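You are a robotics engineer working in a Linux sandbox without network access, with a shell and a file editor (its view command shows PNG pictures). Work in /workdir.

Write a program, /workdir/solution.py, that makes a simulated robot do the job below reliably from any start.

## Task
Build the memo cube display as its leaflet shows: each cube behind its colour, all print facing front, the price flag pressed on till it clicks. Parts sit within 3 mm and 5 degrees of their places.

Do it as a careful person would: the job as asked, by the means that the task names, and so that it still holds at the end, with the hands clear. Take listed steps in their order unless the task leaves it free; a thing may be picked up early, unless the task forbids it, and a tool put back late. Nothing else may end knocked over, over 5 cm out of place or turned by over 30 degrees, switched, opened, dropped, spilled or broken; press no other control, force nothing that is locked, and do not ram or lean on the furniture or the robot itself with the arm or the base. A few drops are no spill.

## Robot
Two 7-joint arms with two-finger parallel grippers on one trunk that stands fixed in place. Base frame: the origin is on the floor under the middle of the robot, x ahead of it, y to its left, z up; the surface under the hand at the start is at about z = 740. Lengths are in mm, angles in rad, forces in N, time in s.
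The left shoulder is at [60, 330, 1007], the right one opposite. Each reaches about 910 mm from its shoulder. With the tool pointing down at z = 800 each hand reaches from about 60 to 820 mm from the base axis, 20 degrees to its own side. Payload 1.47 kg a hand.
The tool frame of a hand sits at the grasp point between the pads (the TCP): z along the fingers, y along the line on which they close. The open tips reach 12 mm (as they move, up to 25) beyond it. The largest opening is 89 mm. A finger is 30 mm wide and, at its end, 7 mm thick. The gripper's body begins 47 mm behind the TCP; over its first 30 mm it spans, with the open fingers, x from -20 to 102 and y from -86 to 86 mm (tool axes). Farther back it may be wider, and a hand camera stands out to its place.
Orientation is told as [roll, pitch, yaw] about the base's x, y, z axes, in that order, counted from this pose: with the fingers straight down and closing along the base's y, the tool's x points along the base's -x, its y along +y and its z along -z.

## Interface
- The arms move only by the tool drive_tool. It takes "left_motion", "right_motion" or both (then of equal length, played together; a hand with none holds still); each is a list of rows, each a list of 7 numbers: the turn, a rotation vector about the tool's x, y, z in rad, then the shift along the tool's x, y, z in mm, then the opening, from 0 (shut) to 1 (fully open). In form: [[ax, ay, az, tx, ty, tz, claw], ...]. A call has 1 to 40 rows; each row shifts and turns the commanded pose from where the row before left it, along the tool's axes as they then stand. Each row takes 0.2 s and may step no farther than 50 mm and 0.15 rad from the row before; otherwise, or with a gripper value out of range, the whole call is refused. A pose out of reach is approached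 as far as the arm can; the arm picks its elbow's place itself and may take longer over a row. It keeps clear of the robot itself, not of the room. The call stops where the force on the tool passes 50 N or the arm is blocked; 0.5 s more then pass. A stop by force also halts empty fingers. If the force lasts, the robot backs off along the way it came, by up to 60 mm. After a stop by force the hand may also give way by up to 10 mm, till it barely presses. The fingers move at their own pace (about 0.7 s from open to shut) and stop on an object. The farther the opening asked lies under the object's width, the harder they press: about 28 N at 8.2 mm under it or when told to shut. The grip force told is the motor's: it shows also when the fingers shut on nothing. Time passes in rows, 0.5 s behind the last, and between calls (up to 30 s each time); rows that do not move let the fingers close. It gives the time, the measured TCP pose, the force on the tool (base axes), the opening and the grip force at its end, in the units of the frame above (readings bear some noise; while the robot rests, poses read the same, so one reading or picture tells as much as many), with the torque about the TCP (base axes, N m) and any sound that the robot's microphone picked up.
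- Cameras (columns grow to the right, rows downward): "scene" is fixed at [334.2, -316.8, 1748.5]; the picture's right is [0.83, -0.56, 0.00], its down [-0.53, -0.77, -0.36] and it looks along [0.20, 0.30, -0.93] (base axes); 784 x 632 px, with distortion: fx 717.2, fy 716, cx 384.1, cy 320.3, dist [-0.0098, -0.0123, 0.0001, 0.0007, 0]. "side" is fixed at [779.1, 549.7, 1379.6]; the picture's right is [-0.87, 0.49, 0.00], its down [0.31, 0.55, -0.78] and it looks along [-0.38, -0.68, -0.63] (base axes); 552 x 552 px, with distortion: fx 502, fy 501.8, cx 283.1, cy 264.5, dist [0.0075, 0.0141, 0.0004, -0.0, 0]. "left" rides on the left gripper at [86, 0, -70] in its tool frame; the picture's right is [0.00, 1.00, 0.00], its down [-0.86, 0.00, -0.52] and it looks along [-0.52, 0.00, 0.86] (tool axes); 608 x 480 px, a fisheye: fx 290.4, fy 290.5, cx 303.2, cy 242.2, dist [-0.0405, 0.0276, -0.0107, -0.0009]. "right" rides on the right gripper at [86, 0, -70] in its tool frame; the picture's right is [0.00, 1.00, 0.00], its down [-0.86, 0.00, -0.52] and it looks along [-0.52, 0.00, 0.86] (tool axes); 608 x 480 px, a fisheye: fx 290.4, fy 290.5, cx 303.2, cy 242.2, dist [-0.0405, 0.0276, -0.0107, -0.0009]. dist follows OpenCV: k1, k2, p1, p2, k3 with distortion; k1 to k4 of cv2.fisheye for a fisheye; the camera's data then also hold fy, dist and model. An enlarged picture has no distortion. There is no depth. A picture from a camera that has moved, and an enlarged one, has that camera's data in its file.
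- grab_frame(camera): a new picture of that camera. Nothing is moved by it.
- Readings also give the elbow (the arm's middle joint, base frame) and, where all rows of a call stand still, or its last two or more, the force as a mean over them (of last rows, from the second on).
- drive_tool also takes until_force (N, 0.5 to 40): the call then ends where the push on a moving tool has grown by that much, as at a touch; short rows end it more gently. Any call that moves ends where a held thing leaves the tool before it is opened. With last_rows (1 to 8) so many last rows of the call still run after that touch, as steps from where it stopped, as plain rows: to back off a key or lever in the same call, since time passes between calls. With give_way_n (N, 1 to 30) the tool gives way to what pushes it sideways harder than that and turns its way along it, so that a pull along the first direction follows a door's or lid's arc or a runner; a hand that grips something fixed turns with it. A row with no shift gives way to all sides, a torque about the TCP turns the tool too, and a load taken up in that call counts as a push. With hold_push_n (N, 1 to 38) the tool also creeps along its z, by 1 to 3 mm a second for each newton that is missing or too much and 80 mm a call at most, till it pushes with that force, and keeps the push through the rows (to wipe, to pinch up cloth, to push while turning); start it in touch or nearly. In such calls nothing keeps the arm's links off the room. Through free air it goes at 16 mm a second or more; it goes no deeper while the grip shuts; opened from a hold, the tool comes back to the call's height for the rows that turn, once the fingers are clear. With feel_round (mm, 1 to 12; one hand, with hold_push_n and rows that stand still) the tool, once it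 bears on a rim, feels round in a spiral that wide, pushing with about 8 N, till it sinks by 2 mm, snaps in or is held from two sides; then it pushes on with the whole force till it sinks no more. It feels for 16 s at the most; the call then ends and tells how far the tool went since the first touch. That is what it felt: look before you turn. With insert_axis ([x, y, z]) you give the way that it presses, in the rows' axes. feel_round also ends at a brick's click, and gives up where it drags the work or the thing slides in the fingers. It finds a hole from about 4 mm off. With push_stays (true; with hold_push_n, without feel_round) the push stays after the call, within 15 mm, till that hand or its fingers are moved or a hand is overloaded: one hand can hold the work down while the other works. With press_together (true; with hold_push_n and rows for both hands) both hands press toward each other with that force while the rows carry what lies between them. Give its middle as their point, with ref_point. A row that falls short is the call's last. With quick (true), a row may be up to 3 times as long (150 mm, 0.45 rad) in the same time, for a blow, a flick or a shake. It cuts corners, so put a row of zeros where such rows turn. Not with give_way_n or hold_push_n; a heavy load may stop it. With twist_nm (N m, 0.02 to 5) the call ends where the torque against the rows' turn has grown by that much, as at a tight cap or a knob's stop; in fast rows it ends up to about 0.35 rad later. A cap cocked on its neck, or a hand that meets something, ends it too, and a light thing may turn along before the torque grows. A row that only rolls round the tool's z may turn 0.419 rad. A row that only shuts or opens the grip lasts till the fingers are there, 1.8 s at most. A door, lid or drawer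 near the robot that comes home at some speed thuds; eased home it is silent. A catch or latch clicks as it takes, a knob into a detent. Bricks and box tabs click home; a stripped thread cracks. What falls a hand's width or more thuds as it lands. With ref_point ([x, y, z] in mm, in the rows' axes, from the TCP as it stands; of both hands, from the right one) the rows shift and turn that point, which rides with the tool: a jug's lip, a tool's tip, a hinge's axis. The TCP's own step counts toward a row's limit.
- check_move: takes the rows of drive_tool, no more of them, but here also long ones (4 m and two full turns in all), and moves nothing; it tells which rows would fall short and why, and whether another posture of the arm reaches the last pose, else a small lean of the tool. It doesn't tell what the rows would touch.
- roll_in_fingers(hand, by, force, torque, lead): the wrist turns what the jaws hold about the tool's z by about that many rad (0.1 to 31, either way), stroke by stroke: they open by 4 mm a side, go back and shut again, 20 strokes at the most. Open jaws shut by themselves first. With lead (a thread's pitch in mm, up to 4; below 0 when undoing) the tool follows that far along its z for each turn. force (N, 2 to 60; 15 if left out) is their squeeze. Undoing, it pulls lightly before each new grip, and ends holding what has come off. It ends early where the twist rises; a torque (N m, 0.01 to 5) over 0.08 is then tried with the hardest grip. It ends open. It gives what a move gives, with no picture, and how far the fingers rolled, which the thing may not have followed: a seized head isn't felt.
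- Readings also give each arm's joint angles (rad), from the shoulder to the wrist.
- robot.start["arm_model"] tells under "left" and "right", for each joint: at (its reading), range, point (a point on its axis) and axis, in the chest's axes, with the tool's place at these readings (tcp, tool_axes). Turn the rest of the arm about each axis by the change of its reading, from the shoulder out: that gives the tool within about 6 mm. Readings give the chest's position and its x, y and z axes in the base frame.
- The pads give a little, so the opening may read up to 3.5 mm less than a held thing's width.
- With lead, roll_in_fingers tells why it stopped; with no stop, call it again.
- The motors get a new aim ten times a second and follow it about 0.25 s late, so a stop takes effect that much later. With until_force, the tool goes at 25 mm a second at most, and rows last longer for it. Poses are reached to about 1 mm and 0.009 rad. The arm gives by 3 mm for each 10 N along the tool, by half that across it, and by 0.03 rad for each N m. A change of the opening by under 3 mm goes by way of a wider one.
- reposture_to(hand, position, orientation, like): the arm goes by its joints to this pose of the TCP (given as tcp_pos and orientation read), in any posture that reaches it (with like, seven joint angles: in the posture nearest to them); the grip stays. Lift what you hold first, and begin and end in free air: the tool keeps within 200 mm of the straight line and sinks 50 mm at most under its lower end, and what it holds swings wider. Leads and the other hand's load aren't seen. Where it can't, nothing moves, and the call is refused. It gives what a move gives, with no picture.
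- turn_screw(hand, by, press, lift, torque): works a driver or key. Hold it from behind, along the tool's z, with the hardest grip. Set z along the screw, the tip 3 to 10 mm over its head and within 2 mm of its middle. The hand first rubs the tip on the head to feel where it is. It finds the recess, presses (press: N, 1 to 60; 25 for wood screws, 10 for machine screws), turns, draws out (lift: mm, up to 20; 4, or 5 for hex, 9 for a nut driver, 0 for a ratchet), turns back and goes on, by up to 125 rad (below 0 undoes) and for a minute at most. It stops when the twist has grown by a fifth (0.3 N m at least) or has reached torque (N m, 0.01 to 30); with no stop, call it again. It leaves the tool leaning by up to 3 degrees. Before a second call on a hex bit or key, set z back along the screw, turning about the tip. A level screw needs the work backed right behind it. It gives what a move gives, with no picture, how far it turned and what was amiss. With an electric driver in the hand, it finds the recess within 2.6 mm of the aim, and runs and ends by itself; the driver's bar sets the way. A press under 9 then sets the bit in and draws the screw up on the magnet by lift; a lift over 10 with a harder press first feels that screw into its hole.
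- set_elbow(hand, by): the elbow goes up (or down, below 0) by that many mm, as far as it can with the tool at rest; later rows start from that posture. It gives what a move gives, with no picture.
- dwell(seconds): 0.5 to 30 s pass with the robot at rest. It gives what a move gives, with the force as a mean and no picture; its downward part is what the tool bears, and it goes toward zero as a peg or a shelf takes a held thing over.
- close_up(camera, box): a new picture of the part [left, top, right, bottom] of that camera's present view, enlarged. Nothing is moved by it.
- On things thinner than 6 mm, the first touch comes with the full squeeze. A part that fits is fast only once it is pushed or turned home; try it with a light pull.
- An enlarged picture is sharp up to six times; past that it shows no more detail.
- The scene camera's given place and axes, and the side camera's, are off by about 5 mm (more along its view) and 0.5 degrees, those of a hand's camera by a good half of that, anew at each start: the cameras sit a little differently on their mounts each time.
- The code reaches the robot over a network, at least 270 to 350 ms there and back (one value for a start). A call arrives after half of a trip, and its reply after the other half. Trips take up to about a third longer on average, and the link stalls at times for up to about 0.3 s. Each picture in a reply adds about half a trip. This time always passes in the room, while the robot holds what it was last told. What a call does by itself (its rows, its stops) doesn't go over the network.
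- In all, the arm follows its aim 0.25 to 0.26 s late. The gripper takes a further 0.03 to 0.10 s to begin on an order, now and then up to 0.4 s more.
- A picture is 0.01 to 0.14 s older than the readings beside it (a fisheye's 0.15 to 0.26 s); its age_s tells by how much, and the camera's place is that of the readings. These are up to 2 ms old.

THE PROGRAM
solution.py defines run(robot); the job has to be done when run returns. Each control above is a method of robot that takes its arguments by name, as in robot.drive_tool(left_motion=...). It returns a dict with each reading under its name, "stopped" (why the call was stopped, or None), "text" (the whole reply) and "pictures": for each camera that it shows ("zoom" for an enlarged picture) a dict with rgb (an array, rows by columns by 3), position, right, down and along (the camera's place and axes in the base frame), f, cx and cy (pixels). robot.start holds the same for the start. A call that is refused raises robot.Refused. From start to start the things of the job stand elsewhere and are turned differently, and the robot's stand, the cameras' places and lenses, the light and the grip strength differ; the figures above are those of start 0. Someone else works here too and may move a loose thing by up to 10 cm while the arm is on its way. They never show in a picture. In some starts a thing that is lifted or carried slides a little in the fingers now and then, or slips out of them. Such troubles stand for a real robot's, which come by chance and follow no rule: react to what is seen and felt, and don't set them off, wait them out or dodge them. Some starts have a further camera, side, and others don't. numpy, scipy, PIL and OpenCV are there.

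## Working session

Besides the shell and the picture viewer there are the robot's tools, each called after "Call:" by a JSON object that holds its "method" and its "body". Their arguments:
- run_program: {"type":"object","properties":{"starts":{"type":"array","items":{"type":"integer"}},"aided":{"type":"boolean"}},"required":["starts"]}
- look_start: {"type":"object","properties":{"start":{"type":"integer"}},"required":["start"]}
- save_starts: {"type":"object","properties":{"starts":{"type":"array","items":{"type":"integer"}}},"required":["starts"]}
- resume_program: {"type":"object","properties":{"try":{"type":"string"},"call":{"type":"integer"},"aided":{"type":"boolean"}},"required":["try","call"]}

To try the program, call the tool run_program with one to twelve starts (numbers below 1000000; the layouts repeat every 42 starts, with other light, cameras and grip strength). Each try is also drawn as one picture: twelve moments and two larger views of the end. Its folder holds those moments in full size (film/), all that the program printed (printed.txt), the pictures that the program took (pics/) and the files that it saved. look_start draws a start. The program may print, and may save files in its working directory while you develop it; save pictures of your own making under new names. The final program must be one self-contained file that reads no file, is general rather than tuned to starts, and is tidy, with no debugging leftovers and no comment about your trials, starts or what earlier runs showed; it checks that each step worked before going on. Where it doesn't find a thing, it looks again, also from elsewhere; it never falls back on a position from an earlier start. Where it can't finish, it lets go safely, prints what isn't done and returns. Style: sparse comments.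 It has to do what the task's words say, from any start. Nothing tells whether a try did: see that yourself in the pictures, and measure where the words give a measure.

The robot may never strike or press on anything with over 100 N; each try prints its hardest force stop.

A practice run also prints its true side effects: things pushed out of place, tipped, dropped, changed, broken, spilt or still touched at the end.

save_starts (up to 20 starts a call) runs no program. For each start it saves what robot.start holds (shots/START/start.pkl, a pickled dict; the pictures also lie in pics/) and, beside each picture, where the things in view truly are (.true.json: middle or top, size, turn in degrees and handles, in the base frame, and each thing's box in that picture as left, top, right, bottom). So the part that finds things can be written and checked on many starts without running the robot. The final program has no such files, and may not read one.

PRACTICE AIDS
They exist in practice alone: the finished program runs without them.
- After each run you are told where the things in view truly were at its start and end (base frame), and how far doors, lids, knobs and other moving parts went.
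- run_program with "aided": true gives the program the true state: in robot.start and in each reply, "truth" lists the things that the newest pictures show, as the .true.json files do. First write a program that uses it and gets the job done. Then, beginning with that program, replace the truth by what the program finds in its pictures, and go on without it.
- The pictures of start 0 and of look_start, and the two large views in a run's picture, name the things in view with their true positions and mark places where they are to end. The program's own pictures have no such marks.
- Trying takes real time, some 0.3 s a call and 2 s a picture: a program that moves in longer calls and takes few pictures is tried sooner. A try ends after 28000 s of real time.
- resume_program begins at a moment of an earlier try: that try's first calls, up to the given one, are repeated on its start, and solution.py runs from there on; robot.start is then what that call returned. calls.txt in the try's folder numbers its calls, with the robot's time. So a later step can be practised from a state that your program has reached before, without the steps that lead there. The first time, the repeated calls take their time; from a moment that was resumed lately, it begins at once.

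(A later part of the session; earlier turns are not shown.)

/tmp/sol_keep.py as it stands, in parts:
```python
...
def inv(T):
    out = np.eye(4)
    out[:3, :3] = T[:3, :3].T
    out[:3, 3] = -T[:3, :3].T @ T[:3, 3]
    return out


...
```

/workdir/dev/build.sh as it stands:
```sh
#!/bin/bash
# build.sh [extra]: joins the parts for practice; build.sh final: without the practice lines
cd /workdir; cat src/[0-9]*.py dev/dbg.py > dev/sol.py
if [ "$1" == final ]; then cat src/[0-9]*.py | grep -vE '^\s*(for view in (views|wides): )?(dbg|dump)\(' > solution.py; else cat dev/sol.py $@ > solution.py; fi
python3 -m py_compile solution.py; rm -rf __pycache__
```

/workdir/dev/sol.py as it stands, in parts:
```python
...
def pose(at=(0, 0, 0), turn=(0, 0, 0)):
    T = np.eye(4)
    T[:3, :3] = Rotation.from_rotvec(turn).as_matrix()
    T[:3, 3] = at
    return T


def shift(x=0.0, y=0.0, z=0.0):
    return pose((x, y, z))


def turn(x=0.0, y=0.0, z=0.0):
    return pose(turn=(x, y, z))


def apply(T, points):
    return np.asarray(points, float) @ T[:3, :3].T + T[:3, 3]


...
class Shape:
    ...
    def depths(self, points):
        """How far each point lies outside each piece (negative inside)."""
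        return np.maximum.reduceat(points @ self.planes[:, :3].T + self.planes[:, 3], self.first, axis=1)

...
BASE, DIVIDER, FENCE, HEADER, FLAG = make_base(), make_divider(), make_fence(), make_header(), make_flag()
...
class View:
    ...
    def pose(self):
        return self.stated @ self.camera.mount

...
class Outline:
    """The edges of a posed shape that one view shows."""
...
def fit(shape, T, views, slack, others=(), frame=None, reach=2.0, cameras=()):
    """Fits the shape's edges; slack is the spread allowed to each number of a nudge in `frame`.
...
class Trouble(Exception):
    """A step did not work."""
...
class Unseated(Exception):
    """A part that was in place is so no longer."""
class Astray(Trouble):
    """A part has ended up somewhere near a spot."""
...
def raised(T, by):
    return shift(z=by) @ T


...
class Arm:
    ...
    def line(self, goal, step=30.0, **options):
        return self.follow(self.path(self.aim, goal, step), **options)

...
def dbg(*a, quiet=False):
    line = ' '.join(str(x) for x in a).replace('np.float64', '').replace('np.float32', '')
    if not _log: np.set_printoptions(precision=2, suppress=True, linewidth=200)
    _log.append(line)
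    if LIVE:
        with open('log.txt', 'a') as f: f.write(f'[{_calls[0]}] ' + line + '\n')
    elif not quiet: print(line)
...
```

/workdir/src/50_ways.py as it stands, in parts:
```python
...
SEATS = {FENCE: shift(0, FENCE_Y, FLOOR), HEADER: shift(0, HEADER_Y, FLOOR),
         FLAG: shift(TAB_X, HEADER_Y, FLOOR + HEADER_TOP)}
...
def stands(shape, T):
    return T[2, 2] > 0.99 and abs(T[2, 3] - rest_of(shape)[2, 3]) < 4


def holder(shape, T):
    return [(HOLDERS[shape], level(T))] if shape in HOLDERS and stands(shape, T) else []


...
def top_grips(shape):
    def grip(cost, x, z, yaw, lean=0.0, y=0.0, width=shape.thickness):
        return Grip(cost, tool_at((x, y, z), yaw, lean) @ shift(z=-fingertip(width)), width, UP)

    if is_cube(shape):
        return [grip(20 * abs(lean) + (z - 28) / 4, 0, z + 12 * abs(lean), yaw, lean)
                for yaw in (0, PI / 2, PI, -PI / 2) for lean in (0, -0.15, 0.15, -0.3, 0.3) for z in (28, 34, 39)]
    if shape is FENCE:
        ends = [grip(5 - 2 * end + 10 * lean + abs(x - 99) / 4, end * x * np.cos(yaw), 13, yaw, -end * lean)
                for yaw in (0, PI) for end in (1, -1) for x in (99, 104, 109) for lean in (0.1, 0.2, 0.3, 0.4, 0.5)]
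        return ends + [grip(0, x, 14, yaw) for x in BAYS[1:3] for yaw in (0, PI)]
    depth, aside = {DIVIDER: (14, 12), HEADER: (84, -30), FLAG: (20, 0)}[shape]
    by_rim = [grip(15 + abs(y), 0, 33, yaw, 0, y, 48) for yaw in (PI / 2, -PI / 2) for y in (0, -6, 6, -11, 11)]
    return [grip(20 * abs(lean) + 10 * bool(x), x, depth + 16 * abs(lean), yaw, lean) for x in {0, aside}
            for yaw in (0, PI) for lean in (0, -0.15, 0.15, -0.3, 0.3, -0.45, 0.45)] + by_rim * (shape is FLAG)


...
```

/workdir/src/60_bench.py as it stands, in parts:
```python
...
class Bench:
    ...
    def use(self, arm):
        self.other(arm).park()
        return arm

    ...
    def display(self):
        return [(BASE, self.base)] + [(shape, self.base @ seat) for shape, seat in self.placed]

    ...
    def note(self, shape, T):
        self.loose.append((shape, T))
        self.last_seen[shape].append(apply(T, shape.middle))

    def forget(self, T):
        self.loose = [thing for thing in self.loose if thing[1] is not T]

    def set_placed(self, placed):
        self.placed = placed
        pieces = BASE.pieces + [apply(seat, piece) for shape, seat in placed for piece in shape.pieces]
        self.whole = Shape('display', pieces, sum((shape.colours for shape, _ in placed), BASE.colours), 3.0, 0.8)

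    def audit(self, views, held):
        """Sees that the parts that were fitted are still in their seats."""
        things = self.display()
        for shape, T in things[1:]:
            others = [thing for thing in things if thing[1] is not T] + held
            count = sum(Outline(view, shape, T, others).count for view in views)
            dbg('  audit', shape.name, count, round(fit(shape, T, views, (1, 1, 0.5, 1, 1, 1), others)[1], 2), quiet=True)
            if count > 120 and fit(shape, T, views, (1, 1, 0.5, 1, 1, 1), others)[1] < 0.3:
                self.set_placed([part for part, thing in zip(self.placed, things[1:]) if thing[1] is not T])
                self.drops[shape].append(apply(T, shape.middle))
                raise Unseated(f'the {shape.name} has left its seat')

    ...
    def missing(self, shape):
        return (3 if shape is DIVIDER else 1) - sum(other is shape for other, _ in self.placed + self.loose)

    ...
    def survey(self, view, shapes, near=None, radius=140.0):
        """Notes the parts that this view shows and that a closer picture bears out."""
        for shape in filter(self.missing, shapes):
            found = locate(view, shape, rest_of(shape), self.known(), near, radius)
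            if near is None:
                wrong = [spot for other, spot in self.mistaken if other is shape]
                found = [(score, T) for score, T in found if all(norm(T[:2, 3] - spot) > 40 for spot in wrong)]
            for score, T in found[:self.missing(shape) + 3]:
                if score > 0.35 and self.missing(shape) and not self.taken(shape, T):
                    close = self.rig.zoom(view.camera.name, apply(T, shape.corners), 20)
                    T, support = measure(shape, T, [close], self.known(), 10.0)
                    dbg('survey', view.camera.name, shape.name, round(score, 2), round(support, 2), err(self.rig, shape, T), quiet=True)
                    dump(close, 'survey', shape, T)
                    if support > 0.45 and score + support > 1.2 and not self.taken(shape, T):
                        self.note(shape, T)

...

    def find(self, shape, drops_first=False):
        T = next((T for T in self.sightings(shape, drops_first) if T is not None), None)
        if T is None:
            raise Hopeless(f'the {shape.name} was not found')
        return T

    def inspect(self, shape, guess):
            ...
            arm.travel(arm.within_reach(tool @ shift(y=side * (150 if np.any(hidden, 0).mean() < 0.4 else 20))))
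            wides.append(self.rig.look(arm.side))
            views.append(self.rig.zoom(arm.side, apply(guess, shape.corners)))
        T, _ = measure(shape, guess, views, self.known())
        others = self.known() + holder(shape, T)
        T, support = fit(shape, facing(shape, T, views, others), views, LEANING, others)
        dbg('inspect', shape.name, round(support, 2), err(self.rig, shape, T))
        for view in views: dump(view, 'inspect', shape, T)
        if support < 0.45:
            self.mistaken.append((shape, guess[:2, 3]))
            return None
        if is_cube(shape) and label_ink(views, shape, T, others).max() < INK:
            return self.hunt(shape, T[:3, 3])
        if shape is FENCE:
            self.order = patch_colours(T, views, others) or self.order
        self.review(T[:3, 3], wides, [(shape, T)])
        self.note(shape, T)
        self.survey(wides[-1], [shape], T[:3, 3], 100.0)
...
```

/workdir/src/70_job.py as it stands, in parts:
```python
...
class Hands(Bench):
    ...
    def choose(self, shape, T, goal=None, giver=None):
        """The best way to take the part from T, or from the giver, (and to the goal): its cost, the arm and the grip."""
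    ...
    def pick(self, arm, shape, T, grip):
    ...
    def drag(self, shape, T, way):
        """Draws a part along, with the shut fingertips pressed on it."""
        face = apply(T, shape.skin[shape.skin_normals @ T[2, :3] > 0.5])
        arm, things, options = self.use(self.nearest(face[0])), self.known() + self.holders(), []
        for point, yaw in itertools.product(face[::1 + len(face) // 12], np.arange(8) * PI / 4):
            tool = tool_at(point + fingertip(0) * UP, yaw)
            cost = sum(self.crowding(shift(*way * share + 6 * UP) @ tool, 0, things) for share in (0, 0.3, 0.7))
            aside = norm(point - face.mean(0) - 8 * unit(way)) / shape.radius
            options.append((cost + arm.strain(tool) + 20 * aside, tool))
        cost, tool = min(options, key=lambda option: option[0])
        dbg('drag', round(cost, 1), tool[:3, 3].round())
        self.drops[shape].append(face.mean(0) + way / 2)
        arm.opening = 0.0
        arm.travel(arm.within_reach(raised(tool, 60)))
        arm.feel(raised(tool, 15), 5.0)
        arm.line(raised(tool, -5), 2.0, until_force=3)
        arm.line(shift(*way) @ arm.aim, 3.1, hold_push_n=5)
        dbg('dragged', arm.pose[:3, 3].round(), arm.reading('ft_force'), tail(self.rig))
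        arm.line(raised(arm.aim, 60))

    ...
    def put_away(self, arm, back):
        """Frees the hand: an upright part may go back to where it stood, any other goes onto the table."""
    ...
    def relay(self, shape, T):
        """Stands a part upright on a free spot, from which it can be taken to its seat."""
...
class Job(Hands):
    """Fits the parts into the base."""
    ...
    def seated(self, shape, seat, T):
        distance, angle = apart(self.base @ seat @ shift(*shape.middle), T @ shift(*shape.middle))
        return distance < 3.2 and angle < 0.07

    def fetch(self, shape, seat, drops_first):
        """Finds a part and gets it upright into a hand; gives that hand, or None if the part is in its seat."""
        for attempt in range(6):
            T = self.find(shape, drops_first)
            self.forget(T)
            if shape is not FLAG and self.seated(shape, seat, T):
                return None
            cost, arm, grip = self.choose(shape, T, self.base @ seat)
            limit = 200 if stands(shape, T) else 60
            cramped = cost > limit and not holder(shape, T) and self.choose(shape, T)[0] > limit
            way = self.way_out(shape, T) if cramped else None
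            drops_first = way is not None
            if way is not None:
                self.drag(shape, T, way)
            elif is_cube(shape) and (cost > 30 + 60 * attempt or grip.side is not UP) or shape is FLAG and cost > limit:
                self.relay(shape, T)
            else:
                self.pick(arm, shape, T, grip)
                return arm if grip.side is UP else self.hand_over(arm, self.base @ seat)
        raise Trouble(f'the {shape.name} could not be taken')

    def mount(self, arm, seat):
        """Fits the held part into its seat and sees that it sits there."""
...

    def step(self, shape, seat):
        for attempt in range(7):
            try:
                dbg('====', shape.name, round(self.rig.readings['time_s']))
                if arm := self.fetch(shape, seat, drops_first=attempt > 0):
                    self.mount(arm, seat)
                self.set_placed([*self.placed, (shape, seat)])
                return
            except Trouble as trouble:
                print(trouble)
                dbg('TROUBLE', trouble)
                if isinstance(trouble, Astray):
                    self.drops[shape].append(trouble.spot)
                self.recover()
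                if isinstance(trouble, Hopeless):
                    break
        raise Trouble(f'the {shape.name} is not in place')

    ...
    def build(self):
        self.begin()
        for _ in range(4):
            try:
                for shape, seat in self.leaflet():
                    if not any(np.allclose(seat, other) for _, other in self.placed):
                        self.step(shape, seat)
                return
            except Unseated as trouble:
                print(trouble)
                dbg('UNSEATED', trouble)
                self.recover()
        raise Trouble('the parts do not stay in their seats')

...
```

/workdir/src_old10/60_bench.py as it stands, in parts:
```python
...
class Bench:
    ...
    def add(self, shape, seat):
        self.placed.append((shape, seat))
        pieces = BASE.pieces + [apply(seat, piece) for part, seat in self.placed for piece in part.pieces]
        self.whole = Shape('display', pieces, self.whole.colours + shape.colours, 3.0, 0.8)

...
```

```bash
cd /workdir && ls runs | tail -14; ls runs/036_start151 | head; grep -H -A2 "^\[[0-9]*\] drag " $(find runs -name log.txt | sort) 2>/dev/null | grep -v '^--' | cut -c1-170 | grep -E "drag|TROUBLE" | head -100
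```

```text
035_start195
035_start196
036_start149
036_start150
036_start151
036_start152
036_start153
036_start154
036_start155
036_start156
036_start157
036_start158
036_start192
036_start194
calls.txt
film
film.png
log.txt
pics
printed.txt
solution.py
v016_001_calright.pkl
v016_002_calright.pkl
v016_003_calright.pkl
runs/022_start0/log.txt:[76] drag 93.2 [ 532. -163.  778.]
runs/022_start0/log.txt-[80] dragged [588. -64. 764.] [-1.  -2.9  3.7] 
runs/022_start0/log.txt:[94] drag 80.2 [ 577. -132.  772.]
runs/022_start0/log.txt-[98] dragged [608. -23. 780.] [-0.9 -1.6  5.9] 
runs/022_start0/log.txt:[287] drag 11.6 [ 666. -126.  807.]
runs/022_start0/log.txt-[291] dragged [ 709. -102.  803.] [-1.4 -2.   5.6] 
runs/022_start0/log.txt:[596] drag 246.2 [785.  50. 824.]
runs/022_start0/log.txt-[598] TROUBLE the left hand met something
runs/022_start0/log.txt:[617] drag 4.0 [ 576. -141.  774.]
runs/022_start0/log.txt-[621] dragged [ 609. -106.  769.] [-0.3 -0.5  1.5] 
runs/022_start0/log.txt:[636] drag 69.1 [ 606. -128.  770.]
runs/022_start0/log.txt-[640] dragged [606. -14. 764.] [-1.  -2.1  4.1] 
runs/022_start0/log.txt:[654] drag 170.0 [608. -98. 768.]
runs/022_start0/log.txt-[658] dragged [608.  15. 767.] [-0.6 -1.   3.1] 
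runs/022_start0/log.txt:[1070] drag 54.4 [ 681. -270.  784.]
runs/022_start2/log.txt:[632] drag 84.9 [ 457. -166.  826.]
runs/022_start2/log.txt-[636] dragged [ 506. -167.  814.] [ 0.8 -0.4 -0.2] 
runs/022_start2/log.txt:[650] drag 33.5 [ 486. -155.  784.]
runs/022_start2/log.txt-[654] dragged [ 499. -202.  765.] [-1.5  2.   4.7] 
runs/022_start2/log.txt:[668] drag 133.9 [ 530. -132.  770.]
runs/022_start2/log.txt-[672] dragged [554. -87. 765.] [-1.4 -3.7  5. ] 
runs/022_start2/log.txt:[686] drag 26.0 [ 536. -144.  769.]
runs/022_start2/log.txt-[690] dragged [ 522. -191.  768.] [-0.4  0.1  0.4] 
runs/022_start2/log.txt:[711] drag 49.9 [ 530. -152.  769.]
runs/022_start2/log.txt-[715] dragged [ 530. -200.  765.] [-0.4 -0.3  0.5] 
runs/022_start2/log.txt:[739] drag 140.3 [ 514. -173.  772.]
runs/022_start2/log.txt-[743] dragged [ 513. -252.  765.] [-0.5  2.4  5.4] 
runs/022_start2/log.txt:[761] drag 266.9 [ 502. -169.  769.]
runs/022_start2/log.txt-[765] dragged [ 523. -247.  764.] [-2.3  2.7  4.8] 
runs/022_start2/log.txt:[780] drag 74.6 [ 519. -151.  770.]
runs/022_start2/log.txt-[784] dragged [ 553. -118.  764.] [-1.9 -2.5  6.7] 
runs/022_start2/log.txt:[798] drag 79.4 [ 520. -167.  771.]
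runs/022_start2/log.txt-[802] dragged [ 508. -213.  771.] [0.4 3.4 5. ] 
runs/022_start2/log.txt:[824] drag 2.6 [ 501. -201.  770.]
runs/022_start2/log.txt-[828] dragged [ 550. -200.  765.] [-4.5 -0.3  6.4] 
runs/022_start2/log.txt:[842] drag 48.0 [ 488. -186.  774.]
runs/022_start2/log.txt-[846] dragged [ 515. -145.  764.] [-2.3 -3.7  5.8] 
runs/022_start2/log.txt:[861] drag 16.3 [ 498. -198.  773.]
runs/022_start2/log.txt-[865] dragged [ 521. -156.  764.] [ 0.6 -0.7  0.1] 
runs/022_start2/log.txt:[883] drag 10.8 [ 511. -195.  770.]
runs/022_start2/log.txt-[887] dragged [ 512. -241.  765.] [0.1 3.2 5.1] 
runs/022_start2/log.txt:[909] drag 15.0 [ 510. -198.  770.]
runs/022_start2/log.txt-[913] dragged [ 544. -164.  764.] [-1.6 -1.6  5.5] 
runs/022_start2/log.txt:[928] drag 31.9 [ 511. -189.  771.]
runs/022_start2/log.txt-[932] dragged [ 511. -240.  765.] [1.  0.6 1.1] 
runs/022_start2/log.txt:[954] drag 23.4 [ 509. -200.  770.]
runs/022_start2/log.txt-[958] dragged [ 536. -158.  765.] [-1.  -1.2  4.9] 
runs/022_start2/log.txt:[973] drag 13.6 [ 499. -212.  772.]
runs/022_start2/log.txt-[977] dragged [ 533. -176.  765.] [-2.3 -1.9  6.5] 
runs/022_start2/log.txt:[992] drag 27.7 [ 509. -200.  771.]
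runs/022_start2/log.txt-[996] dragged [ 536. -160.  765.] [-1.1 -2.7  5.6] 
runs/022_start3/log.txt:[237] drag 10.6 [ 467. -313.  776.]
runs/022_start3/log.txt-[241] dragged [ 367. -373.  767.] [2.4 0.6 4.9] 
runs/022_start30/log.txt:[114] drag 19.3 [517. -44. 780.]
runs/022_start30/log.txt-[118] dragged [487.  69. 765.] [ 1.6 -2.9  5.3] 
runs/022_start39/log.txt:[443] drag 3.1 [ 553. -246.  781.]
runs/022_start39/log.txt-[447] dragged [ 654. -193.  767.] [-1.1 -1.1  5.2] 
runs/022_start39/log.txt:[563] drag 2.0 [ 567. -223.  772.]
runs/022_start39/log.txt-[567] dragged [ 604. -191.  764.] [-2.9 -2.4  8.3] 
runs/022_start39/log.txt:[582] drag 92.8 [ 570. -208.  769.]
runs/022_start39/log.txt-[586] dragged [ 608. -136.  764.] [-1.3 -3.   4.5] 
runs/022_start39/log.txt:[601] drag 44.1 [ 579. -211.  769.]
runs/022_start39/log.txt-[605] dragged [ 601. -135.  764.] [-1.5 -2.3  6.5] 
runs/022_start39/log.txt:[619] drag 25.2 [ 580. -211.  770.]
runs/022_start39/log.txt-[623] dragged [ 600. -133.  764.] [-0.1 -2.6  3.4] 
runs/022_start39/log.txt:[638] drag 30.5 [ 584. -209.  769.]
runs/022_start39/log.txt-[642] dragged [ 539. -195.  768.] [1.6 1.  3.7] 
runs/022_start39/log.txt:[658] drag 10.5 [ 567. -222.  772.]
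runs/022_start39/log.txt:[682] drag 3.7 [ 567. -221.  772.]
runs/022_start39/log.txt-[686] dragged [ 625. -167.  764.] [-2.5 -2.9  6.2] 
runs/022_start39/log.txt:[700] drag 43.6 [ 569. -221.  771.]
runs/022_start39/log.txt-[704] dragged [ 590. -142.  764.] [-0.5 -2.3  4.3] 
runs/022_start39/log.txt:[718] drag 12.1 [ 570. -220.  772.]
runs/022_start39/log.txt-[722] dragged [ 593. -143.  764.] [-1.4 -3.3  6.3] 
runs/022_start39/log.txt:[736] drag 22.4 [ 579. -207.  769.]
runs/022_start39/log.txt-[740] dragged [ 600. -129.  764.] [-0.8 -3.   3.9] 
runs/022_start39/log.txt:[755] drag 19.8 [ 580. -207.  769.]
runs/022_start39/log.txt-[759] dragged [ 681. -153.  764.] [-3.3 -1.8  5. ] 
runs/022_start39/log.txt:[773] drag 122.7 [ 559. -255.  786.]
runs/022_start41/log.txt:[77] drag 15.1 [497. -74. 768.]
runs/022_start41/log.txt-[81] dragged [420. -96. 766.] [0.9 0.1 5.2] 
runs/022_start41/log.txt:[95] drag 93.3 [419. -95. 768.]
runs/022_start41/log.txt-[99] dragged [370. -96. 767.] [ 0.3 -0.1  5. ] 
runs/022_start41/log.txt:[115] drag 144.8 [372. -95. 768.]
runs/022_start41/log.txt-[119] dragged [325. -84. 766.] [ 2.3 -0.2  4.2] 
runs/022_start41/log.txt:[134] drag 159.7 [327. -83. 768.]
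runs/022_start41/log.txt-[138] dragged [ 294. -116.  766.] [0.3 1.2 5. ] 
runs/022_start41/log.txt:[153] drag 386.1 [ 294. -116.  768.]
runs/022_start41/log.txt-[157] dragged [ 296. -166.  766.] [-0.8  0.9  4.6] 
runs/022_start41/log.txt:[173] drag 366.6 [ 338. -183.  767.]
runs/022_start41/log.txt-[177] dragged [ 340. -230.  766.] [-0.2  0.6  5. ] 
runs/022_start41/log.txt:[269] drag 325.1 [ 340. -231.  768.]
runs/022_start41/log.txt-[273] dragged [ 340. -281.  766.] [0.5 0.9 1.9] 
runs/022_start41/log.txt:[289] drag 278.8 [ 341. -279.  767.]
runs/022_start41/log.txt-[293] dragged [ 342. -330.  766.] [0.2 2.3 4.6] 
runs/024_start64/log.txt:[77] drag 160.2 [472. -18. 777.]
runs/024_start64/log.txt-[81] dragged [531. -77. 764.] [-3.   2.2  5.4] 
runs/024_start64/log.txt:[95] drag 263.8 [435. -25. 781.]
runs/024_start64/log.txt-[100] dragged [ 520. -111.  774.] [0.8 0.7 1.1] 
runs/026_start150/log.txt:[100] drag 175.5 [375. -36. 802.]
```

```bash
cd /workdir && for f in $(find runs -name log.txt | sort | grep -E "runs/0(2[6-9]|3)"); do if grep -q "\] drag " $f; then echo "== $f"; grep -E "\] (drag |====|hunted)" $f | awk '/====/{s=$3} /hunted/{h=$3} /drag /{print s, h, $3, $4, $5, $6, $7}' | tr '\n' ';' | cut -c1-420; echo; grep -iE "side effect|pushed|Not finished" $(dirname $f)/printed.txt | cut -c1-200; fi; done
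```

```text
== runs/026_start150/log.txt
divider 0.62 175.5 [375. -36. 802.] ;divider 0.87 245.2 [392. -4. 779.] ;

== runs/027_start136/log.txt
divider 0.91 4.7 [ 500. -100. 768.];

== runs/028_start158/log.txt
flag 0.79 4.2 [ 613. -244. 808.];flag 0.52 52.3 [ 617. -232. 785.];

== runs/035_start186/log.txt
blue 0.76 6.6 [ 348. -129. 859.];header 0.73 2.7 [ 509. -128. 768.];

== runs/035_start188/log.txt
divider 0.81 4.1 [424. -13. 779.] ;

== runs/035_start189/log.txt
divider 0.68 1.2 [491. 23. 773.] ;divider 0.8 2.2 [493. 24. 773.] ;divider 0.82 3.9 [495. 24. 772.] ;

== runs/035_start190/log.txt
divider 0.91 4.3 [421. -16. 779.] ;divider 0.75 7.4 [467. 28. 779.] ;

== runs/035_start192/log.txt
divider 0.21 5.8 [546. -95. 800.] ;divider 0.86 3.2 [358. -39. 779.] ;divider 0.82 10.7 [360. -61. 775.] ;divider 0.86 6.3 [359. -62. 775.] ;divider 0.84 3.8 [356. -66. 774.] ;fence 0.1 15.4 [ 746. -409. 831.];blue 0.73 3.1 [413. -30. 847.] ;blue 0.78 1.7 [412. -37. 848.] ;flag 0.94 260.9 [545. -55. 860.] ;flag 0.65 225.4 [545. -53. 860.] ;flag 0.95 251.4 [545. -55. 859.] ;

Not finished: the flag is not in place. Not fitted: flag.
== runs/035_start193/log.txt
fence 0.87 0.8 [505. 58. 768.] ;

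== runs/035_start194/log.txt
divider 0.49 126.0 [618. -69. 800.] ;

Not finished: the fence is not in place. Not fitted: yellow cube, blue cube, green cube, pink cube, header, flag, fence.
== runs/035_start195/log.txt
divider 0.89 13.9 [438. 170. 768.] ;

== runs/035_start196/log.txt
divider 0.88 15.1 [501. -25. 779.] ;divider 0.95 1.7 [560. 12. 768.] ;

== runs/036_start149/log.txt
divider 0.95 2.1 [ 473. -123. 778.];header 0.82 3.8 [627. -45. 791.] ;flag 0.9 201.5 [538. 12. 881.] ;flag 0.96 196.9 [540. -14. 881.] ;

== runs/036_start150/log.txt
divider  3.8 [ 609. -257. 799.];divider 0.87 6.4 [ 619. -263. 796.];divider 0.65 3.5 [ 642. -276. 795.];

Not finished: the divider is not in place. Not fitted: yellow cube, blue cube, green cube, pink cube, header, flag, fence, divider.
== runs/036_start151/log.txt
fence 0.68 1.4 [475. 37. 800.] ;flag 0.88 211.7 [428. -31. 862.] ;flag 0.83 214.9 [429. -31. 861.] ;flag 0.94 166.1 [444. -23. 827.] ;

Not finished: the flag is not in place. Not fitted: flag.
== runs/036_start153/log.txt
divider 0.78 13.6 [456. 4. 779.] ;divider 0.81 7.1 [534. 3. 782.] ;

Not finished: the divider is not in place. Not fitted: yellow cube, blue cube, green cube, pink cube, header, flag, fence, divider, divider.
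== runs/036_start154/log.txt
divider 0.77 4.5 [493. 31. 779.] ;fence 0.89 1.0 [609. -49. 769.] ;flag 0.94 194.1 [445. -84. 882.] ;

Not finished: the flag is not in place. Not fitted: flag.
== runs/036_start155/log.txt
flag 0.75 221.4 [650. 10. 869.] ;flag 0.91 203.0 [652. 8. 864.] ;flag 0.86 203.4 [652. 8. 865.] ;flag 0.84 207.2 [652. 8. 865.] ;flag 0.76 212.3 [651. 9. 865.] ;flag 0.85 214.6 [651. 8. 865.] ;

Not finished: the flag is not in place. Not fitted: flag.
== runs/036_start156/log.txt
flag 0.76 283.5 [ 510. -103. 862.];flag 0.65 287.9 [ 552. -113. 842.];flag 0.68 321.1 [ 551. -114. 845.];flag 0.66 320.8 [ 552. -113. 841.];flag 0.59 222.8 [ 544. -116. 853.];flag 0.45 277.5 [ 543. -117. 855.];flag 0.69 259.0 [ 549. -115. 844.];

Not finished: the flag is not in place. Not fitted: flag.
== runs/036_start157/log.txt
flag 0.66 202.7 [475. 14. 880.] ;flag 0.8 238.8 [512. -7. 844.] ;flag 0.71 104.9 [502. 53. 816.] ;flag 0.73 77.4 [516. 54. 819.] ;flag 0.74 89.5 [489. 52. 815.] ;flag 0.72 98.4 [503. 48. 822.] ;flag 0.8 84.2 [493. 53. 815.] ;

Not finished: the flag is not in place. Not fitted: flag.
== runs/036_start158/log.txt
flag 0.96 216.5 [414. -70. 864.] ;

== runs/036_start192/log.txt
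divider 0.83 7.2 [432. -72. 779.] ;flag 0.88 198.0 [489. -10. 881.] ;

== runs/036_start194/log.txt
fence 0.65 13.2 [422. 54. 789.] ;fence 0.7 4.8 [394. 43. 789.] ;flag 0.77 220.9 [455. -72. 838.] ;flag 0.76 73.8 [ 402. -186. 845.];flag 0.65 111.3 [ 402. -187. 844.];flag 0.79 86.0 [ 402. -186. 844.];flag 0.61 135.7 [ 402. -187. 844.];flag 0.84 109.3 [ 403. -187. 844.];flag 0.66 137.2 [ 402. -186. 844.];

Not finished: the flag is not in place. Not fitted: flag.
```

```bash
cd /workdir && grep -vE "^\[[0-9]+\] +(at |settle|elbow|unwound|survey|peck|neighbour|flips|facing|audit|sound)" runs/036_start153/log.txt | cut -c1-150 | sed -n '12,150p'
```

```text
[64] base right 0.93 0.93 [-0.53 -0.32  0.42] [ 0.04 -0.03 -0.07]
[65] base left 0.95 0.95 [ 0.68 -0.43 -0.55] [-0.11 -0.05  0.27]
[66] in hand 0.77 [-0.22 -0.15  0.56] [ 0.17 -0.15  0.25] err [0.2, -0.8, 0.2] -0 tilt 1
[80] base right 0.94 0.94 [-0.02 -0.14 -0.21] [ 0.01 -0.    0.05]
[81] base left 0.95 0.95 [ 0.65 -0.28 -0.38] [-0.1  -0.02  0.25]
[81] placed 0.77 [0.07 0.18 0.25] [-0.11  0.08 -0.23] err [-0.4, -0.1, 0.9] -0 tilt 0
[81] ==== divider 142
[89] inspect divider 0.77 err [0.1, -0.4, 1.0] -1 tilt 4
[90] options [((0.4), 'r', [0.0, 0.0, 39.0], (3.0)), ((1.0), 'l', [0.0, 0.0, 39.0], (3.0)), ((3.0), 'r', [4.0, -0.0, 41.0], (3.0))]
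[92] check 0.84 [-0.67 -0.63 -0.01] [ 0.2  -0.03  0.53]
[99] check 0.87 [-0.2   0.25 -0.3 ] [ 0.38 -0.07 -0.3 ]
[100] grip 3.1 21.8 [-0.4  0.3  0.3] [ 0.59 -0.21 -0.55] [0.03 0.09 0.09]
[101] carry 815
[103] DROPPED divider 15 21 [461.  -4. 854.]
[103] TROUBLE the divider was let go
[106] ==== divider 199
[113] hunt divider err [-0.1, -0.7, -0.3] 55 tilt 90 98.0
[119] hunted 0.78 err [-0.3, -0.6, 1.2] 55 tilt 90 90.0
[120] options [((235.0), 'r', [-0.0, -17.0, 12.0], 70), ((236.0), 'l', [-0.0, -17.0, 12.0], 70), ((352.8), 'r', [-24.0, -23.0, 17.0], 33)]
[120] options [((235.0), 'r', [-0.0, -17.0, 12.0], 70), ((236.0), 'l', [-0.0, -17.0, 12.0], 70), ((352.8), 'r', [-24.0, -23.0, 17.0], 33)]
[120] options [((102.9), 'l', [-24.0, -23.0, 17.0], 33), ((103.9), 'r', [-24.0, -23.0, 17.0], 33), ((105.4), 'r', [-24.0, -23.0, 17.0], 33)]
[120] options [((0.0), 'l', [-0.0, -17.0, 12.0], 70), ((1.0), 'r', [-0.0, -17.0, 12.0], 70), ((109.6), 'l', [-24.0, -23.0, 17.0], 33)]
[120] options [((0.0), 'l', [-0.0, -17.0, 12.0], 70), ((1.0), 'r', [-0.0, -17.0, 12.0], 70), ((5.4), 'l', [-24.0, -23.0, 17.0], 33)]
[120] options [((5.0), 'l', [-24.0, -23.0, 17.0], 33), ((5.4), 'l', [-0.0, -17.0, 12.0], 70), ((6.0), 'r', [-24.0, -23.0, 17.0], 33)]
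[120] options [((5.6), 'l', [-24.0, -23.0, 17.0], 33), ((6.6), 'r', [-24.0, -23.0, 17.0], 33), ((7.7), 'r', [-24.0, -23.0, 17.0], 33)]
[120] options [((5.0), 'l', [-24.0, -23.0, 17.0], 33), ((6.0), 'r', [-24.0, -23.0, 17.0], 33), ((6.0), 'r', [-24.0, -23.0, 17.0], 33)]
[120] options [((1.7), 'l', [-0.0, -17.0, 12.0], 70), ((2.7), 'r', [-0.0, -17.0, 12.0], 70), ((5.1), 'l', [-24.0, -23.0, 17.0], 33)]
[120] options [((0.0), 'l', [-0.0, -17.0, 12.0], 70), ((1.0), 'r', [-0.0, -17.0, 12.0], 70), ((5.0), 'l', [-24.0, -23.0, 17.0], 33)]
[120] options [((0.0), 'l', [-0.0, -17.0, 12.0], 70), ((1.0), 'r', [-0.0, -17.0, 12.0], 70), ((5.0), 'l', [-24.0, -23.0, 17.0], 33)]
[120] options [((0.0), 'l', [-0.0, -17.0, 12.0], 70), ((1.0), 'r', [-0.0, -17.0, 12.0], 70), ((5.0), 'l', [-24.0, -23.0, 17.0], 33)]
[120] options [((202.9), 'r', [-24.0, -23.0, 17.0], 33), ((205.6), 'l', [-24.0, -23.0, 17.0], 33), ((219.1), 'l', [-24.0, -23.0, 17.0], 33)]
[120] options [((0.0), 'l', [-0.0, -17.0, 12.0], 70), ((1.0), 'r', [-0.0, -17.0, 12.0], 70), ((5.0), 'l', [-24.0, -23.0, 17.0], 33)]
[120] options [((0.0), 'l', [-0.0, -17.0, 12.0], 70), ((1.0), 'r', [-0.0, -17.0, 12.0], 70), ((5.0), 'l', [-24.0, -23.0, 17.0], 33)]
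[120] way out ((12.754779236808403), array([110.87,  45.92,   0.  ]))
[120] drag 13.6 [456.   4. 779.]
[124] dragged [565.  49. 765.] [-1.6 -1.3  4.5] 
[131] hunt divider err [-0.7, 0.1, -1.4] 121 tilt 82 83.0
[139] hunted 0.9 err [-0.0, -0.5, 0.8] -59 tilt 82 82.0
[140] options [((7.4), 'l', [-24.0, -23.0, 17.0], 33), ((7.7), 'l', [-24.0, -23.0, 17.0], 33), ((8.4), 'r', [-24.0, -23.0, 17.0], 33)]
[142] check 0.95 [ 0.53  0.11 -0.57] [-0.17 -0.43  0.17]
[147] TROUBLE the left hand met something
[150] ==== divider 320
[157] hunt divider err [-0.1, 0.2, -2.2] 117 tilt 84 89.0
[165] hunted 0.84 err [-0.2, -0.3, 0.4] -62 tilt 84 83.0
[166] options [((7.2), 'l', [-24.0, -23.0, 17.0], 33), ((8.2), 'r', [-24.0, -23.0, 17.0], 33), ((41.6), 'l', [-24.0, -23.0, 17.0], 33)]
[168] check 0.89 [-0.3   0.62 -0.04] [-0.03 -0.14 -0.21]
[175] check 0.8 [1.94 0.03 1.18] [0.35 2.12 0.08]
[176] grip 37.2 25.2 [1.  2.2 3.9] [-0.1  0.4  0.4] [-0.44  0.07  0.33]
[177] TROUBLE the divider is not in the fingers
[180] ==== divider 395
[187] hunt divider err [-0.7, 0.1, -1.9] 117 tilt 84 82.0
[195] hunted 0.87 err [-0.8, -0.1, 0.1] -62 tilt 84 83.0
[196] options [((41.1), 'l', [-24.0, -23.0, 17.0], 33), ((41.6), 'l', [-24.0, -23.0, 17.0], 33), ((42.1), 'r', [-24.0, -23.0, 17.0], 33)]
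[198] check 0.89 [-0.21 -0.58 -0.45] [-0.09  0.1  -0.01]
[205] check 0.88 [-0.66  0.16 -0.45] [0.3  0.23 0.13]
[206] grip 37.3 25.0 [1.5 1.9 3.4] [-0.88 -1.53 -0.42] [ 0.23 -0.15 -0.02]
[207] TROUBLE the divider is not in the fingers
[210] ==== divider 465
[217] hunt divider err [-0.1, 0.6, -2.6] 116 tilt 85 85.0
[225] hunted 0.78 err [-0.4, -0.1, 0.6] -64 tilt 85 84.0
[226] options [((43.4), 'l', [-24.0, -23.0, 17.0], 33), ((44.4), 'r', [-24.0, -23.0, 17.0], 33), ((76.9), 'l', [-24.0, -23.0, 17.0], 33)]
[228] check 0.84 [-0.09  0.52  0.16] [-0.01  0.14 -0.18]
[234] touched [-1.67 -0.5  -4.04] [-0.06  0.07 -0.  ] [-0.1 -0.1  0. ]
[236] check 0.53 [-2.16  0.57  0.3 ] [-0.24 -1.18  0.1 ]
[237] grip 21.1 1.5 [2.  1.8 2.2] [-1.07  0.04 -5.76] [-0.29  0.07 -0.  ]
[238] TROUBLE the divider is not in the fingers
[241] ==== divider 535
[248] hunt divider err [3.3, 1.8, 5.0] -160 tilt 82 136.0
[254] hunted 0.81 err [-0.5, -0.1, 0.8] 20 tilt 82 79.0
[255] options [((257.7), 'r', [-0.0, -17.0, 12.0], 70), ((258.7), 'l', [-0.0, -17.0, 12.0], 70), ((352.1), 'r', [-24.0, -23.0, 17.0], 33)]
[255] options [((257.7), 'r', [-0.0, -17.0, 12.0], 70), ((258.7), 'l', [-0.0, -17.0, 12.0], 70), ((352.1), 'r', [-24.0, -23.0, 17.0], 33)]
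[255] options [((91.2), 'r', [-24.0, -23.0, 17.0], 33), ((91.3), 'l', [-24.0, -23.0, 17.0], 33), ((91.9), 'r', [-24.0, -23.0, 17.0], 33)]
[255] options [((15.3), 'l', [-24.0, -23.0, 17.0], 33), ((16.3), 'r', [-24.0, -23.0, 17.0], 33), ((24.6), 'l', [-24.0, -23.0, 17.0], 33)]
[255] options [((46.1), 'l', [-0.0, -17.0, 12.0], 70), ((47.1), 'r', [-0.0, -17.0, 12.0], 70), ((331.4), 'l', [-24.0, -23.0, 17.0], 33)]
[255] options [((27.2), 'l', [-24.0, -23.0, 17.0], 33), ((28.2), 'r', [-24.0, -23.0, 17.0], 33), ((35.3), 'l', [-24.0, -23.0, 17.0], 33)]
[255] options [((22.0), 'l', [-24.0, -23.0, 17.0], 33), ((23.0), 'r', [-24.0, -23.0, 17.0], 33), ((23.4), 'l', [-24.0, -23.0, 17.0], 33)]
[255] options [((17.8), 'l', [-0.0, -17.0, 12.0], 70), ((18.8), 'r', [-0.0, -17.0, 12.0], 70), ((55.7), 'l', [-24.0, -23.0, 17.0], 33)]
[255] options [((4.0), 'l', [-0.0, -17.0, 12.0], 70), ((5.0), 'r', [-0.0, -17.0, 12.0], 70), ((159.7), 'l', [-24.0, -23.0, 17.0], 33)]
[255] way out ((20.297262905934545), array([32.53, 78.53,  0.  ]))
[255] drag 7.1 [534.   3. 782.]
[259] dragged [568.  81. 770.] [ 0.3 -1.1  2.6] 
[268] hunt divider err [-0.0, -0.3, -2.1] 32 tilt 86 90.0
[274] hunted 0.79 err [-0.7, 0.2, -0.3] 34 tilt 86 82.0
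[275] options [((16.3), 'l', [-24.0, -23.0, 17.0], 33), ((17.3), 'r', [-24.0, -23.0, 17.0], 33), ((18.4), 'l', [-24.0, -23.0, 17.0], 33)]
[277] check 0.8 [-0.37  0.1  -0.92] [-0.09 -0.04 -0.41]
[281] TROUBLE the left hand met something
[284] ==== divider 656
[291] hunt divider err [-0.8, 0.5, -3.1] -148 tilt 86 87.0
[297] hunted 0.71 err [0.0, -0.3, 1.2] 34 tilt 86 88.0
[298] options [((8.0), 'l', [-0.0, -17.0, 12.0], 70), ((9.0), 'r', [-0.0, -17.0, 12.0], 70), ((29.0), 'l', [-24.0, -23.0, 17.0], 33)]
[300] check 0.7 [0.92 0.85 0.54] [-0.17 -0.6  -0.03]
[304] TROUBLE the left hand met something
```

```bash
cd /workdir && cp -r src src_old11 && python3 - <<'E'
import re
def sub(f, a, b):
    s = open(f).read(); assert s.count(a) == 1, (f, a, s.count(a)); open(f, 'w').write(s.replace(a, b))
B, J, W = 'src/60_bench.py', 'src/70_job.py', 'src/50_ways.py'
sub(B, """        for shape in filter(self.missing, shapes):
            found =""", """        for shape in filter(self.missing, shapes):
            if shape is DIVIDER and self.missing(FENCE):
                continue
            found =""")
sub(B, """    def find(self, shape, drops_first=False):
        T = next""", """    def find(self, shape, drops_first=False):
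        # A stretch of the fence looks like a divider, so the fence has to be known first.
        if shape is DIVIDER and self.missing(FENCE):
            self.find(FENCE)
        T = next""")
sub(B, "        if support < 0.45:\n            self.mistaken", "        if support < (0.62 if shape is DIVIDER else 0.45):\n            self.mistaken")
sub(B, "if support > 0.45 and score + support > 1.2 and", "if support > 0.45 and score + support > 1.2 - 0.07 * (shape is FENCE) and")
sub(B, """            count = sum(Outline(view, shape, T, others).count for view in views)
            dbg('  audit', shape.name, count, round(fit(shape, T, views, (1, 1, 0.5, 1, 1, 1), others)[1], 2), quiet=True)
            if count > 120 and""", """            in_sight = sum(Outline(view, shape, T, others).count for view in views) > 120
            dbg('  audit', shape.name, in_sight, round(fit(shape, T, views, (1, 1, 0.5, 1, 1, 1), others)[1], 2), quiet=True)
            if in_sight and""")
sub(J, """        self.drops[shape].append(face.mean(0) + way / 2)
""", """        if cost > 130:
            raise Trouble(f'the fingers cannot get at the {shape.name}')
        self.drops[shape].append(face.mean(0) + way / 2)
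""")
sub(J, """            T = self.find(shape, drops_first)
            self.forget(T)
            if shape is not FLAG and self.seated(shape, seat, T):
                return None
            cost, arm, grip = self.choose(shape, T, self.base @ seat)
            limit = 200 if stands(shape, T) else 60
            cramped = cost > limit and not holder(shape, T) and self.choose(shape, T)[0] > limit
""", """            T = self.find(shape, drops_first)
            self.forget(T)
            if shape is not FLAG and self.seated(shape, seat, T):
                return None
            cost, arm, grip = self.choose(shape, T, self.base @ seat)
            limit = 200 if stands(shape, T) else 60
            cramped = cost > limit and not holder(shape, T) and self.choose(shape, T)[0] > limit
            if cramped and shape is FLAG and HEADER.depths(apply(inv(self.base @ SEATS[HEADER]) @ T, FLAG.points)).min() < 15:
                self.free_flag(T)
""")
sub(J, """    def fetch(self, shape, seat, drops_first):""", """    def free_flag(self, T):
        \"\"\"Takes the header board out again to get at a flag that has fallen against it.\"\"\"
        board = self.base @ SEATS[HEADER]
        self.set_placed(self.placed[:-1])
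        self.drops[HEADER].append(apply(board, HEADER.middle))
        self.drops[FLAG].append(apply(T, FLAG.middle))
        self.note(FLAG, T)
        with contextlib.suppress(Trouble):
            _, arm, grip = self.choose(HEADER, board)
            self.pick(arm, HEADER, board, grip)
            self.forget(T)
            arm.line(raised(arm.aim, 70), 10.0)
            self.put_away(arm, back=True)
            T = self.find(FLAG, drops_first=True)
            self.forget(T)
            self.relay(FLAG, T)
        raise Unseated('the header board had to come out for the flag')

    def fetch(self, shape, seat, drops_first):""")
sub(J, "        for attempt in range(7):\n            try:\n                dbg('===='", "        for attempt in range(10):\n            try:\n                dbg('===='")
sub(W, """    depth, aside = {DIVIDER: (14, 12), HEADER: (84, -30), FLAG: (20, 0)}[shape]""",
"""    depth, places = {DIVIDER: (14, (0, 12)), HEADER: (84, (0, -30, 40)), FLAG: (20, (0,))}[shape]""")
sub(W, """    return [grip(20 * abs(lean) + 10 * bool(x), x, depth + 16 * abs(lean), yaw, lean) for x in {0, aside}
""", """    return [grip(20 * abs(lean) + 10 * rank, x, depth + 16 * abs(lean), yaw, lean) for rank, x in enumerate(places)
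""")
E
grep -n "put back\|put_away" runs/*/log.txt | head; cat dev/resume.py; cat dev/lg
```

```text
runs/019_start24/log.txt:311:[378] TROUBLE the header was put back
runs/019_start24/log.txt:369:[446] TROUBLE the header was put back
runs/019_start24/log.txt:428:[515] TROUBLE the header was put back
runs/019_start8/log.txt:246:[329] TROUBLE the yellow cube was put back
runs/019_start8/log.txt:331:[456] TROUBLE the yellow cube was put back
runs/021_start0/log.txt:215:[300] TROUBLE the divider is put back
runs/021_start0/log.txt:368:[526] TROUBLE the divider is put back
runs/021_start0/log.txt:541:[779] TROUBLE the divider is put back
runs/022_start0/log.txt:196:[257] TROUBLE the divider is put back
runs/022_start0/log.txt:330:[450] TROUBLE the divider is put back


_init = Rig.__init__
def _resumed(self, robot):
    start = robot.start
    for name in ('scene', 'left', 'right'):
        if name not in start['pictures']:
            start['pictures'][name] = robot.grab_frame(camera=name)['pictures'][name]
    start.setdefault('arm_model', {'left': {'point': [(60.0, 330.0, 0.0)]}, 'right': {'point': [(60.0, -330.0, 0.0)]}})
    _init(self, robot)
Rig.__init__ = _resumed
#!/bin/bash
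grep -vE "settle|  at |survey|near |neighbour|elbow" /workdir/runs/$1/log.txt | cut -c1-${2:-210}
```

```bash
cd /workdir && python3 - <<'E'
def sub(f, a, b):
    s = open(f).read(); assert s.count(a) == 1, (f, a, s.count(a)); open(f, 'w').write(s.replace(a, b))
B, J, W = 'src/60_bench.py', 'src/70_job.py', 'src/50_ways.py'
s = open(J).read()
a, b = s.index('    def free_flag(self, T):'), s.index('    def fetch(self, shape')
s = s[:a] + '''    def by_header(self, shape, T):
        return any(other is HEADER and HEADER.depths(apply(inv(U) @ T, shape.points)).min() < 15 for other, U in self.display())

    def free_flag(self, T):
        """Takes the header board out again to get at a flag that has fallen against it."""
        board = self.base @ SEATS[HEADER]
        self.set_placed(self.placed[:-1])
        self.drops[HEADER].append(apply(board, HEADER.middle))
        self.drops[FLAG].append(apply(T, FLAG.middle))
        self.loose.append((FLAG, T))
        with contextlib.suppress(Trouble):
            _, arm, grip = self.choose(HEADER, board)
            self.pick(arm, HEADER, board, grip)
            self.forget(T)
            arm.line(raised(arm.aim, 70), 10.0)
            self.put_away(arm, back=True)
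            self.step(FLAG, SEATS[FLAG], lambda arm, seat: self.put_away(arm, back=True))
        raise Unseated('the header board had to come out for the flag')

''' + s[b:]
open(J, 'w').write(s)
sub(J, "if cramped and shape is FLAG and HEADER.depths(apply(inv(self.base @ SEATS[HEADER]) @ T, FLAG.points)).min() < 15:", "if cramped and shape is FLAG and self.by_header(FLAG, T):")
sub(J, """    def step(self, shape, seat):
""", """    def step(self, shape, seat, use):
        \"\"\"Fetches a part and has it used, starting over where that goes wrong.\"\"\"
""")
sub(J, """                    self.mount(arm, seat)
                self.set_placed([*self.placed, (shape, seat)])
                return
""", """                    use(arm, seat)
                return
""")
sub(J, """                        self.step(shape, seat)
""", """                        self.step(shape, seat, self.mount)
                        self.set_placed([*self.placed, (shape, seat)])
""")
E
cat > dev/drop4.py <<'E'


# ---- development only: the flag is let go before the header
_rng = np.random.default_rng()
_carry2 = Job.carry
_once = set()
def _flag(self, arm, goal):
    if arm.load is FLAG and 'flag' not in _once:
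        _once.add('flag')
        _carry2(self, arm, goal @ shift(_rng.uniform(-100, 10), _rng.uniform(-30, -12), -20) @ turn(z=_rng.uniform(-0.15, 0.15)))
        arm.load = None
        arm.grip(arm.span + 12)
        dbg('DROPPED flag', arm.pose[:3, 3].round())
        raise Astray('the flag was let go', arm.pose[:3, 3])
    return _carry2(self, arm, goal)
Job.carry = _flag
E
dev/build.sh dev/drop4.py
```

```text
(no output)
```

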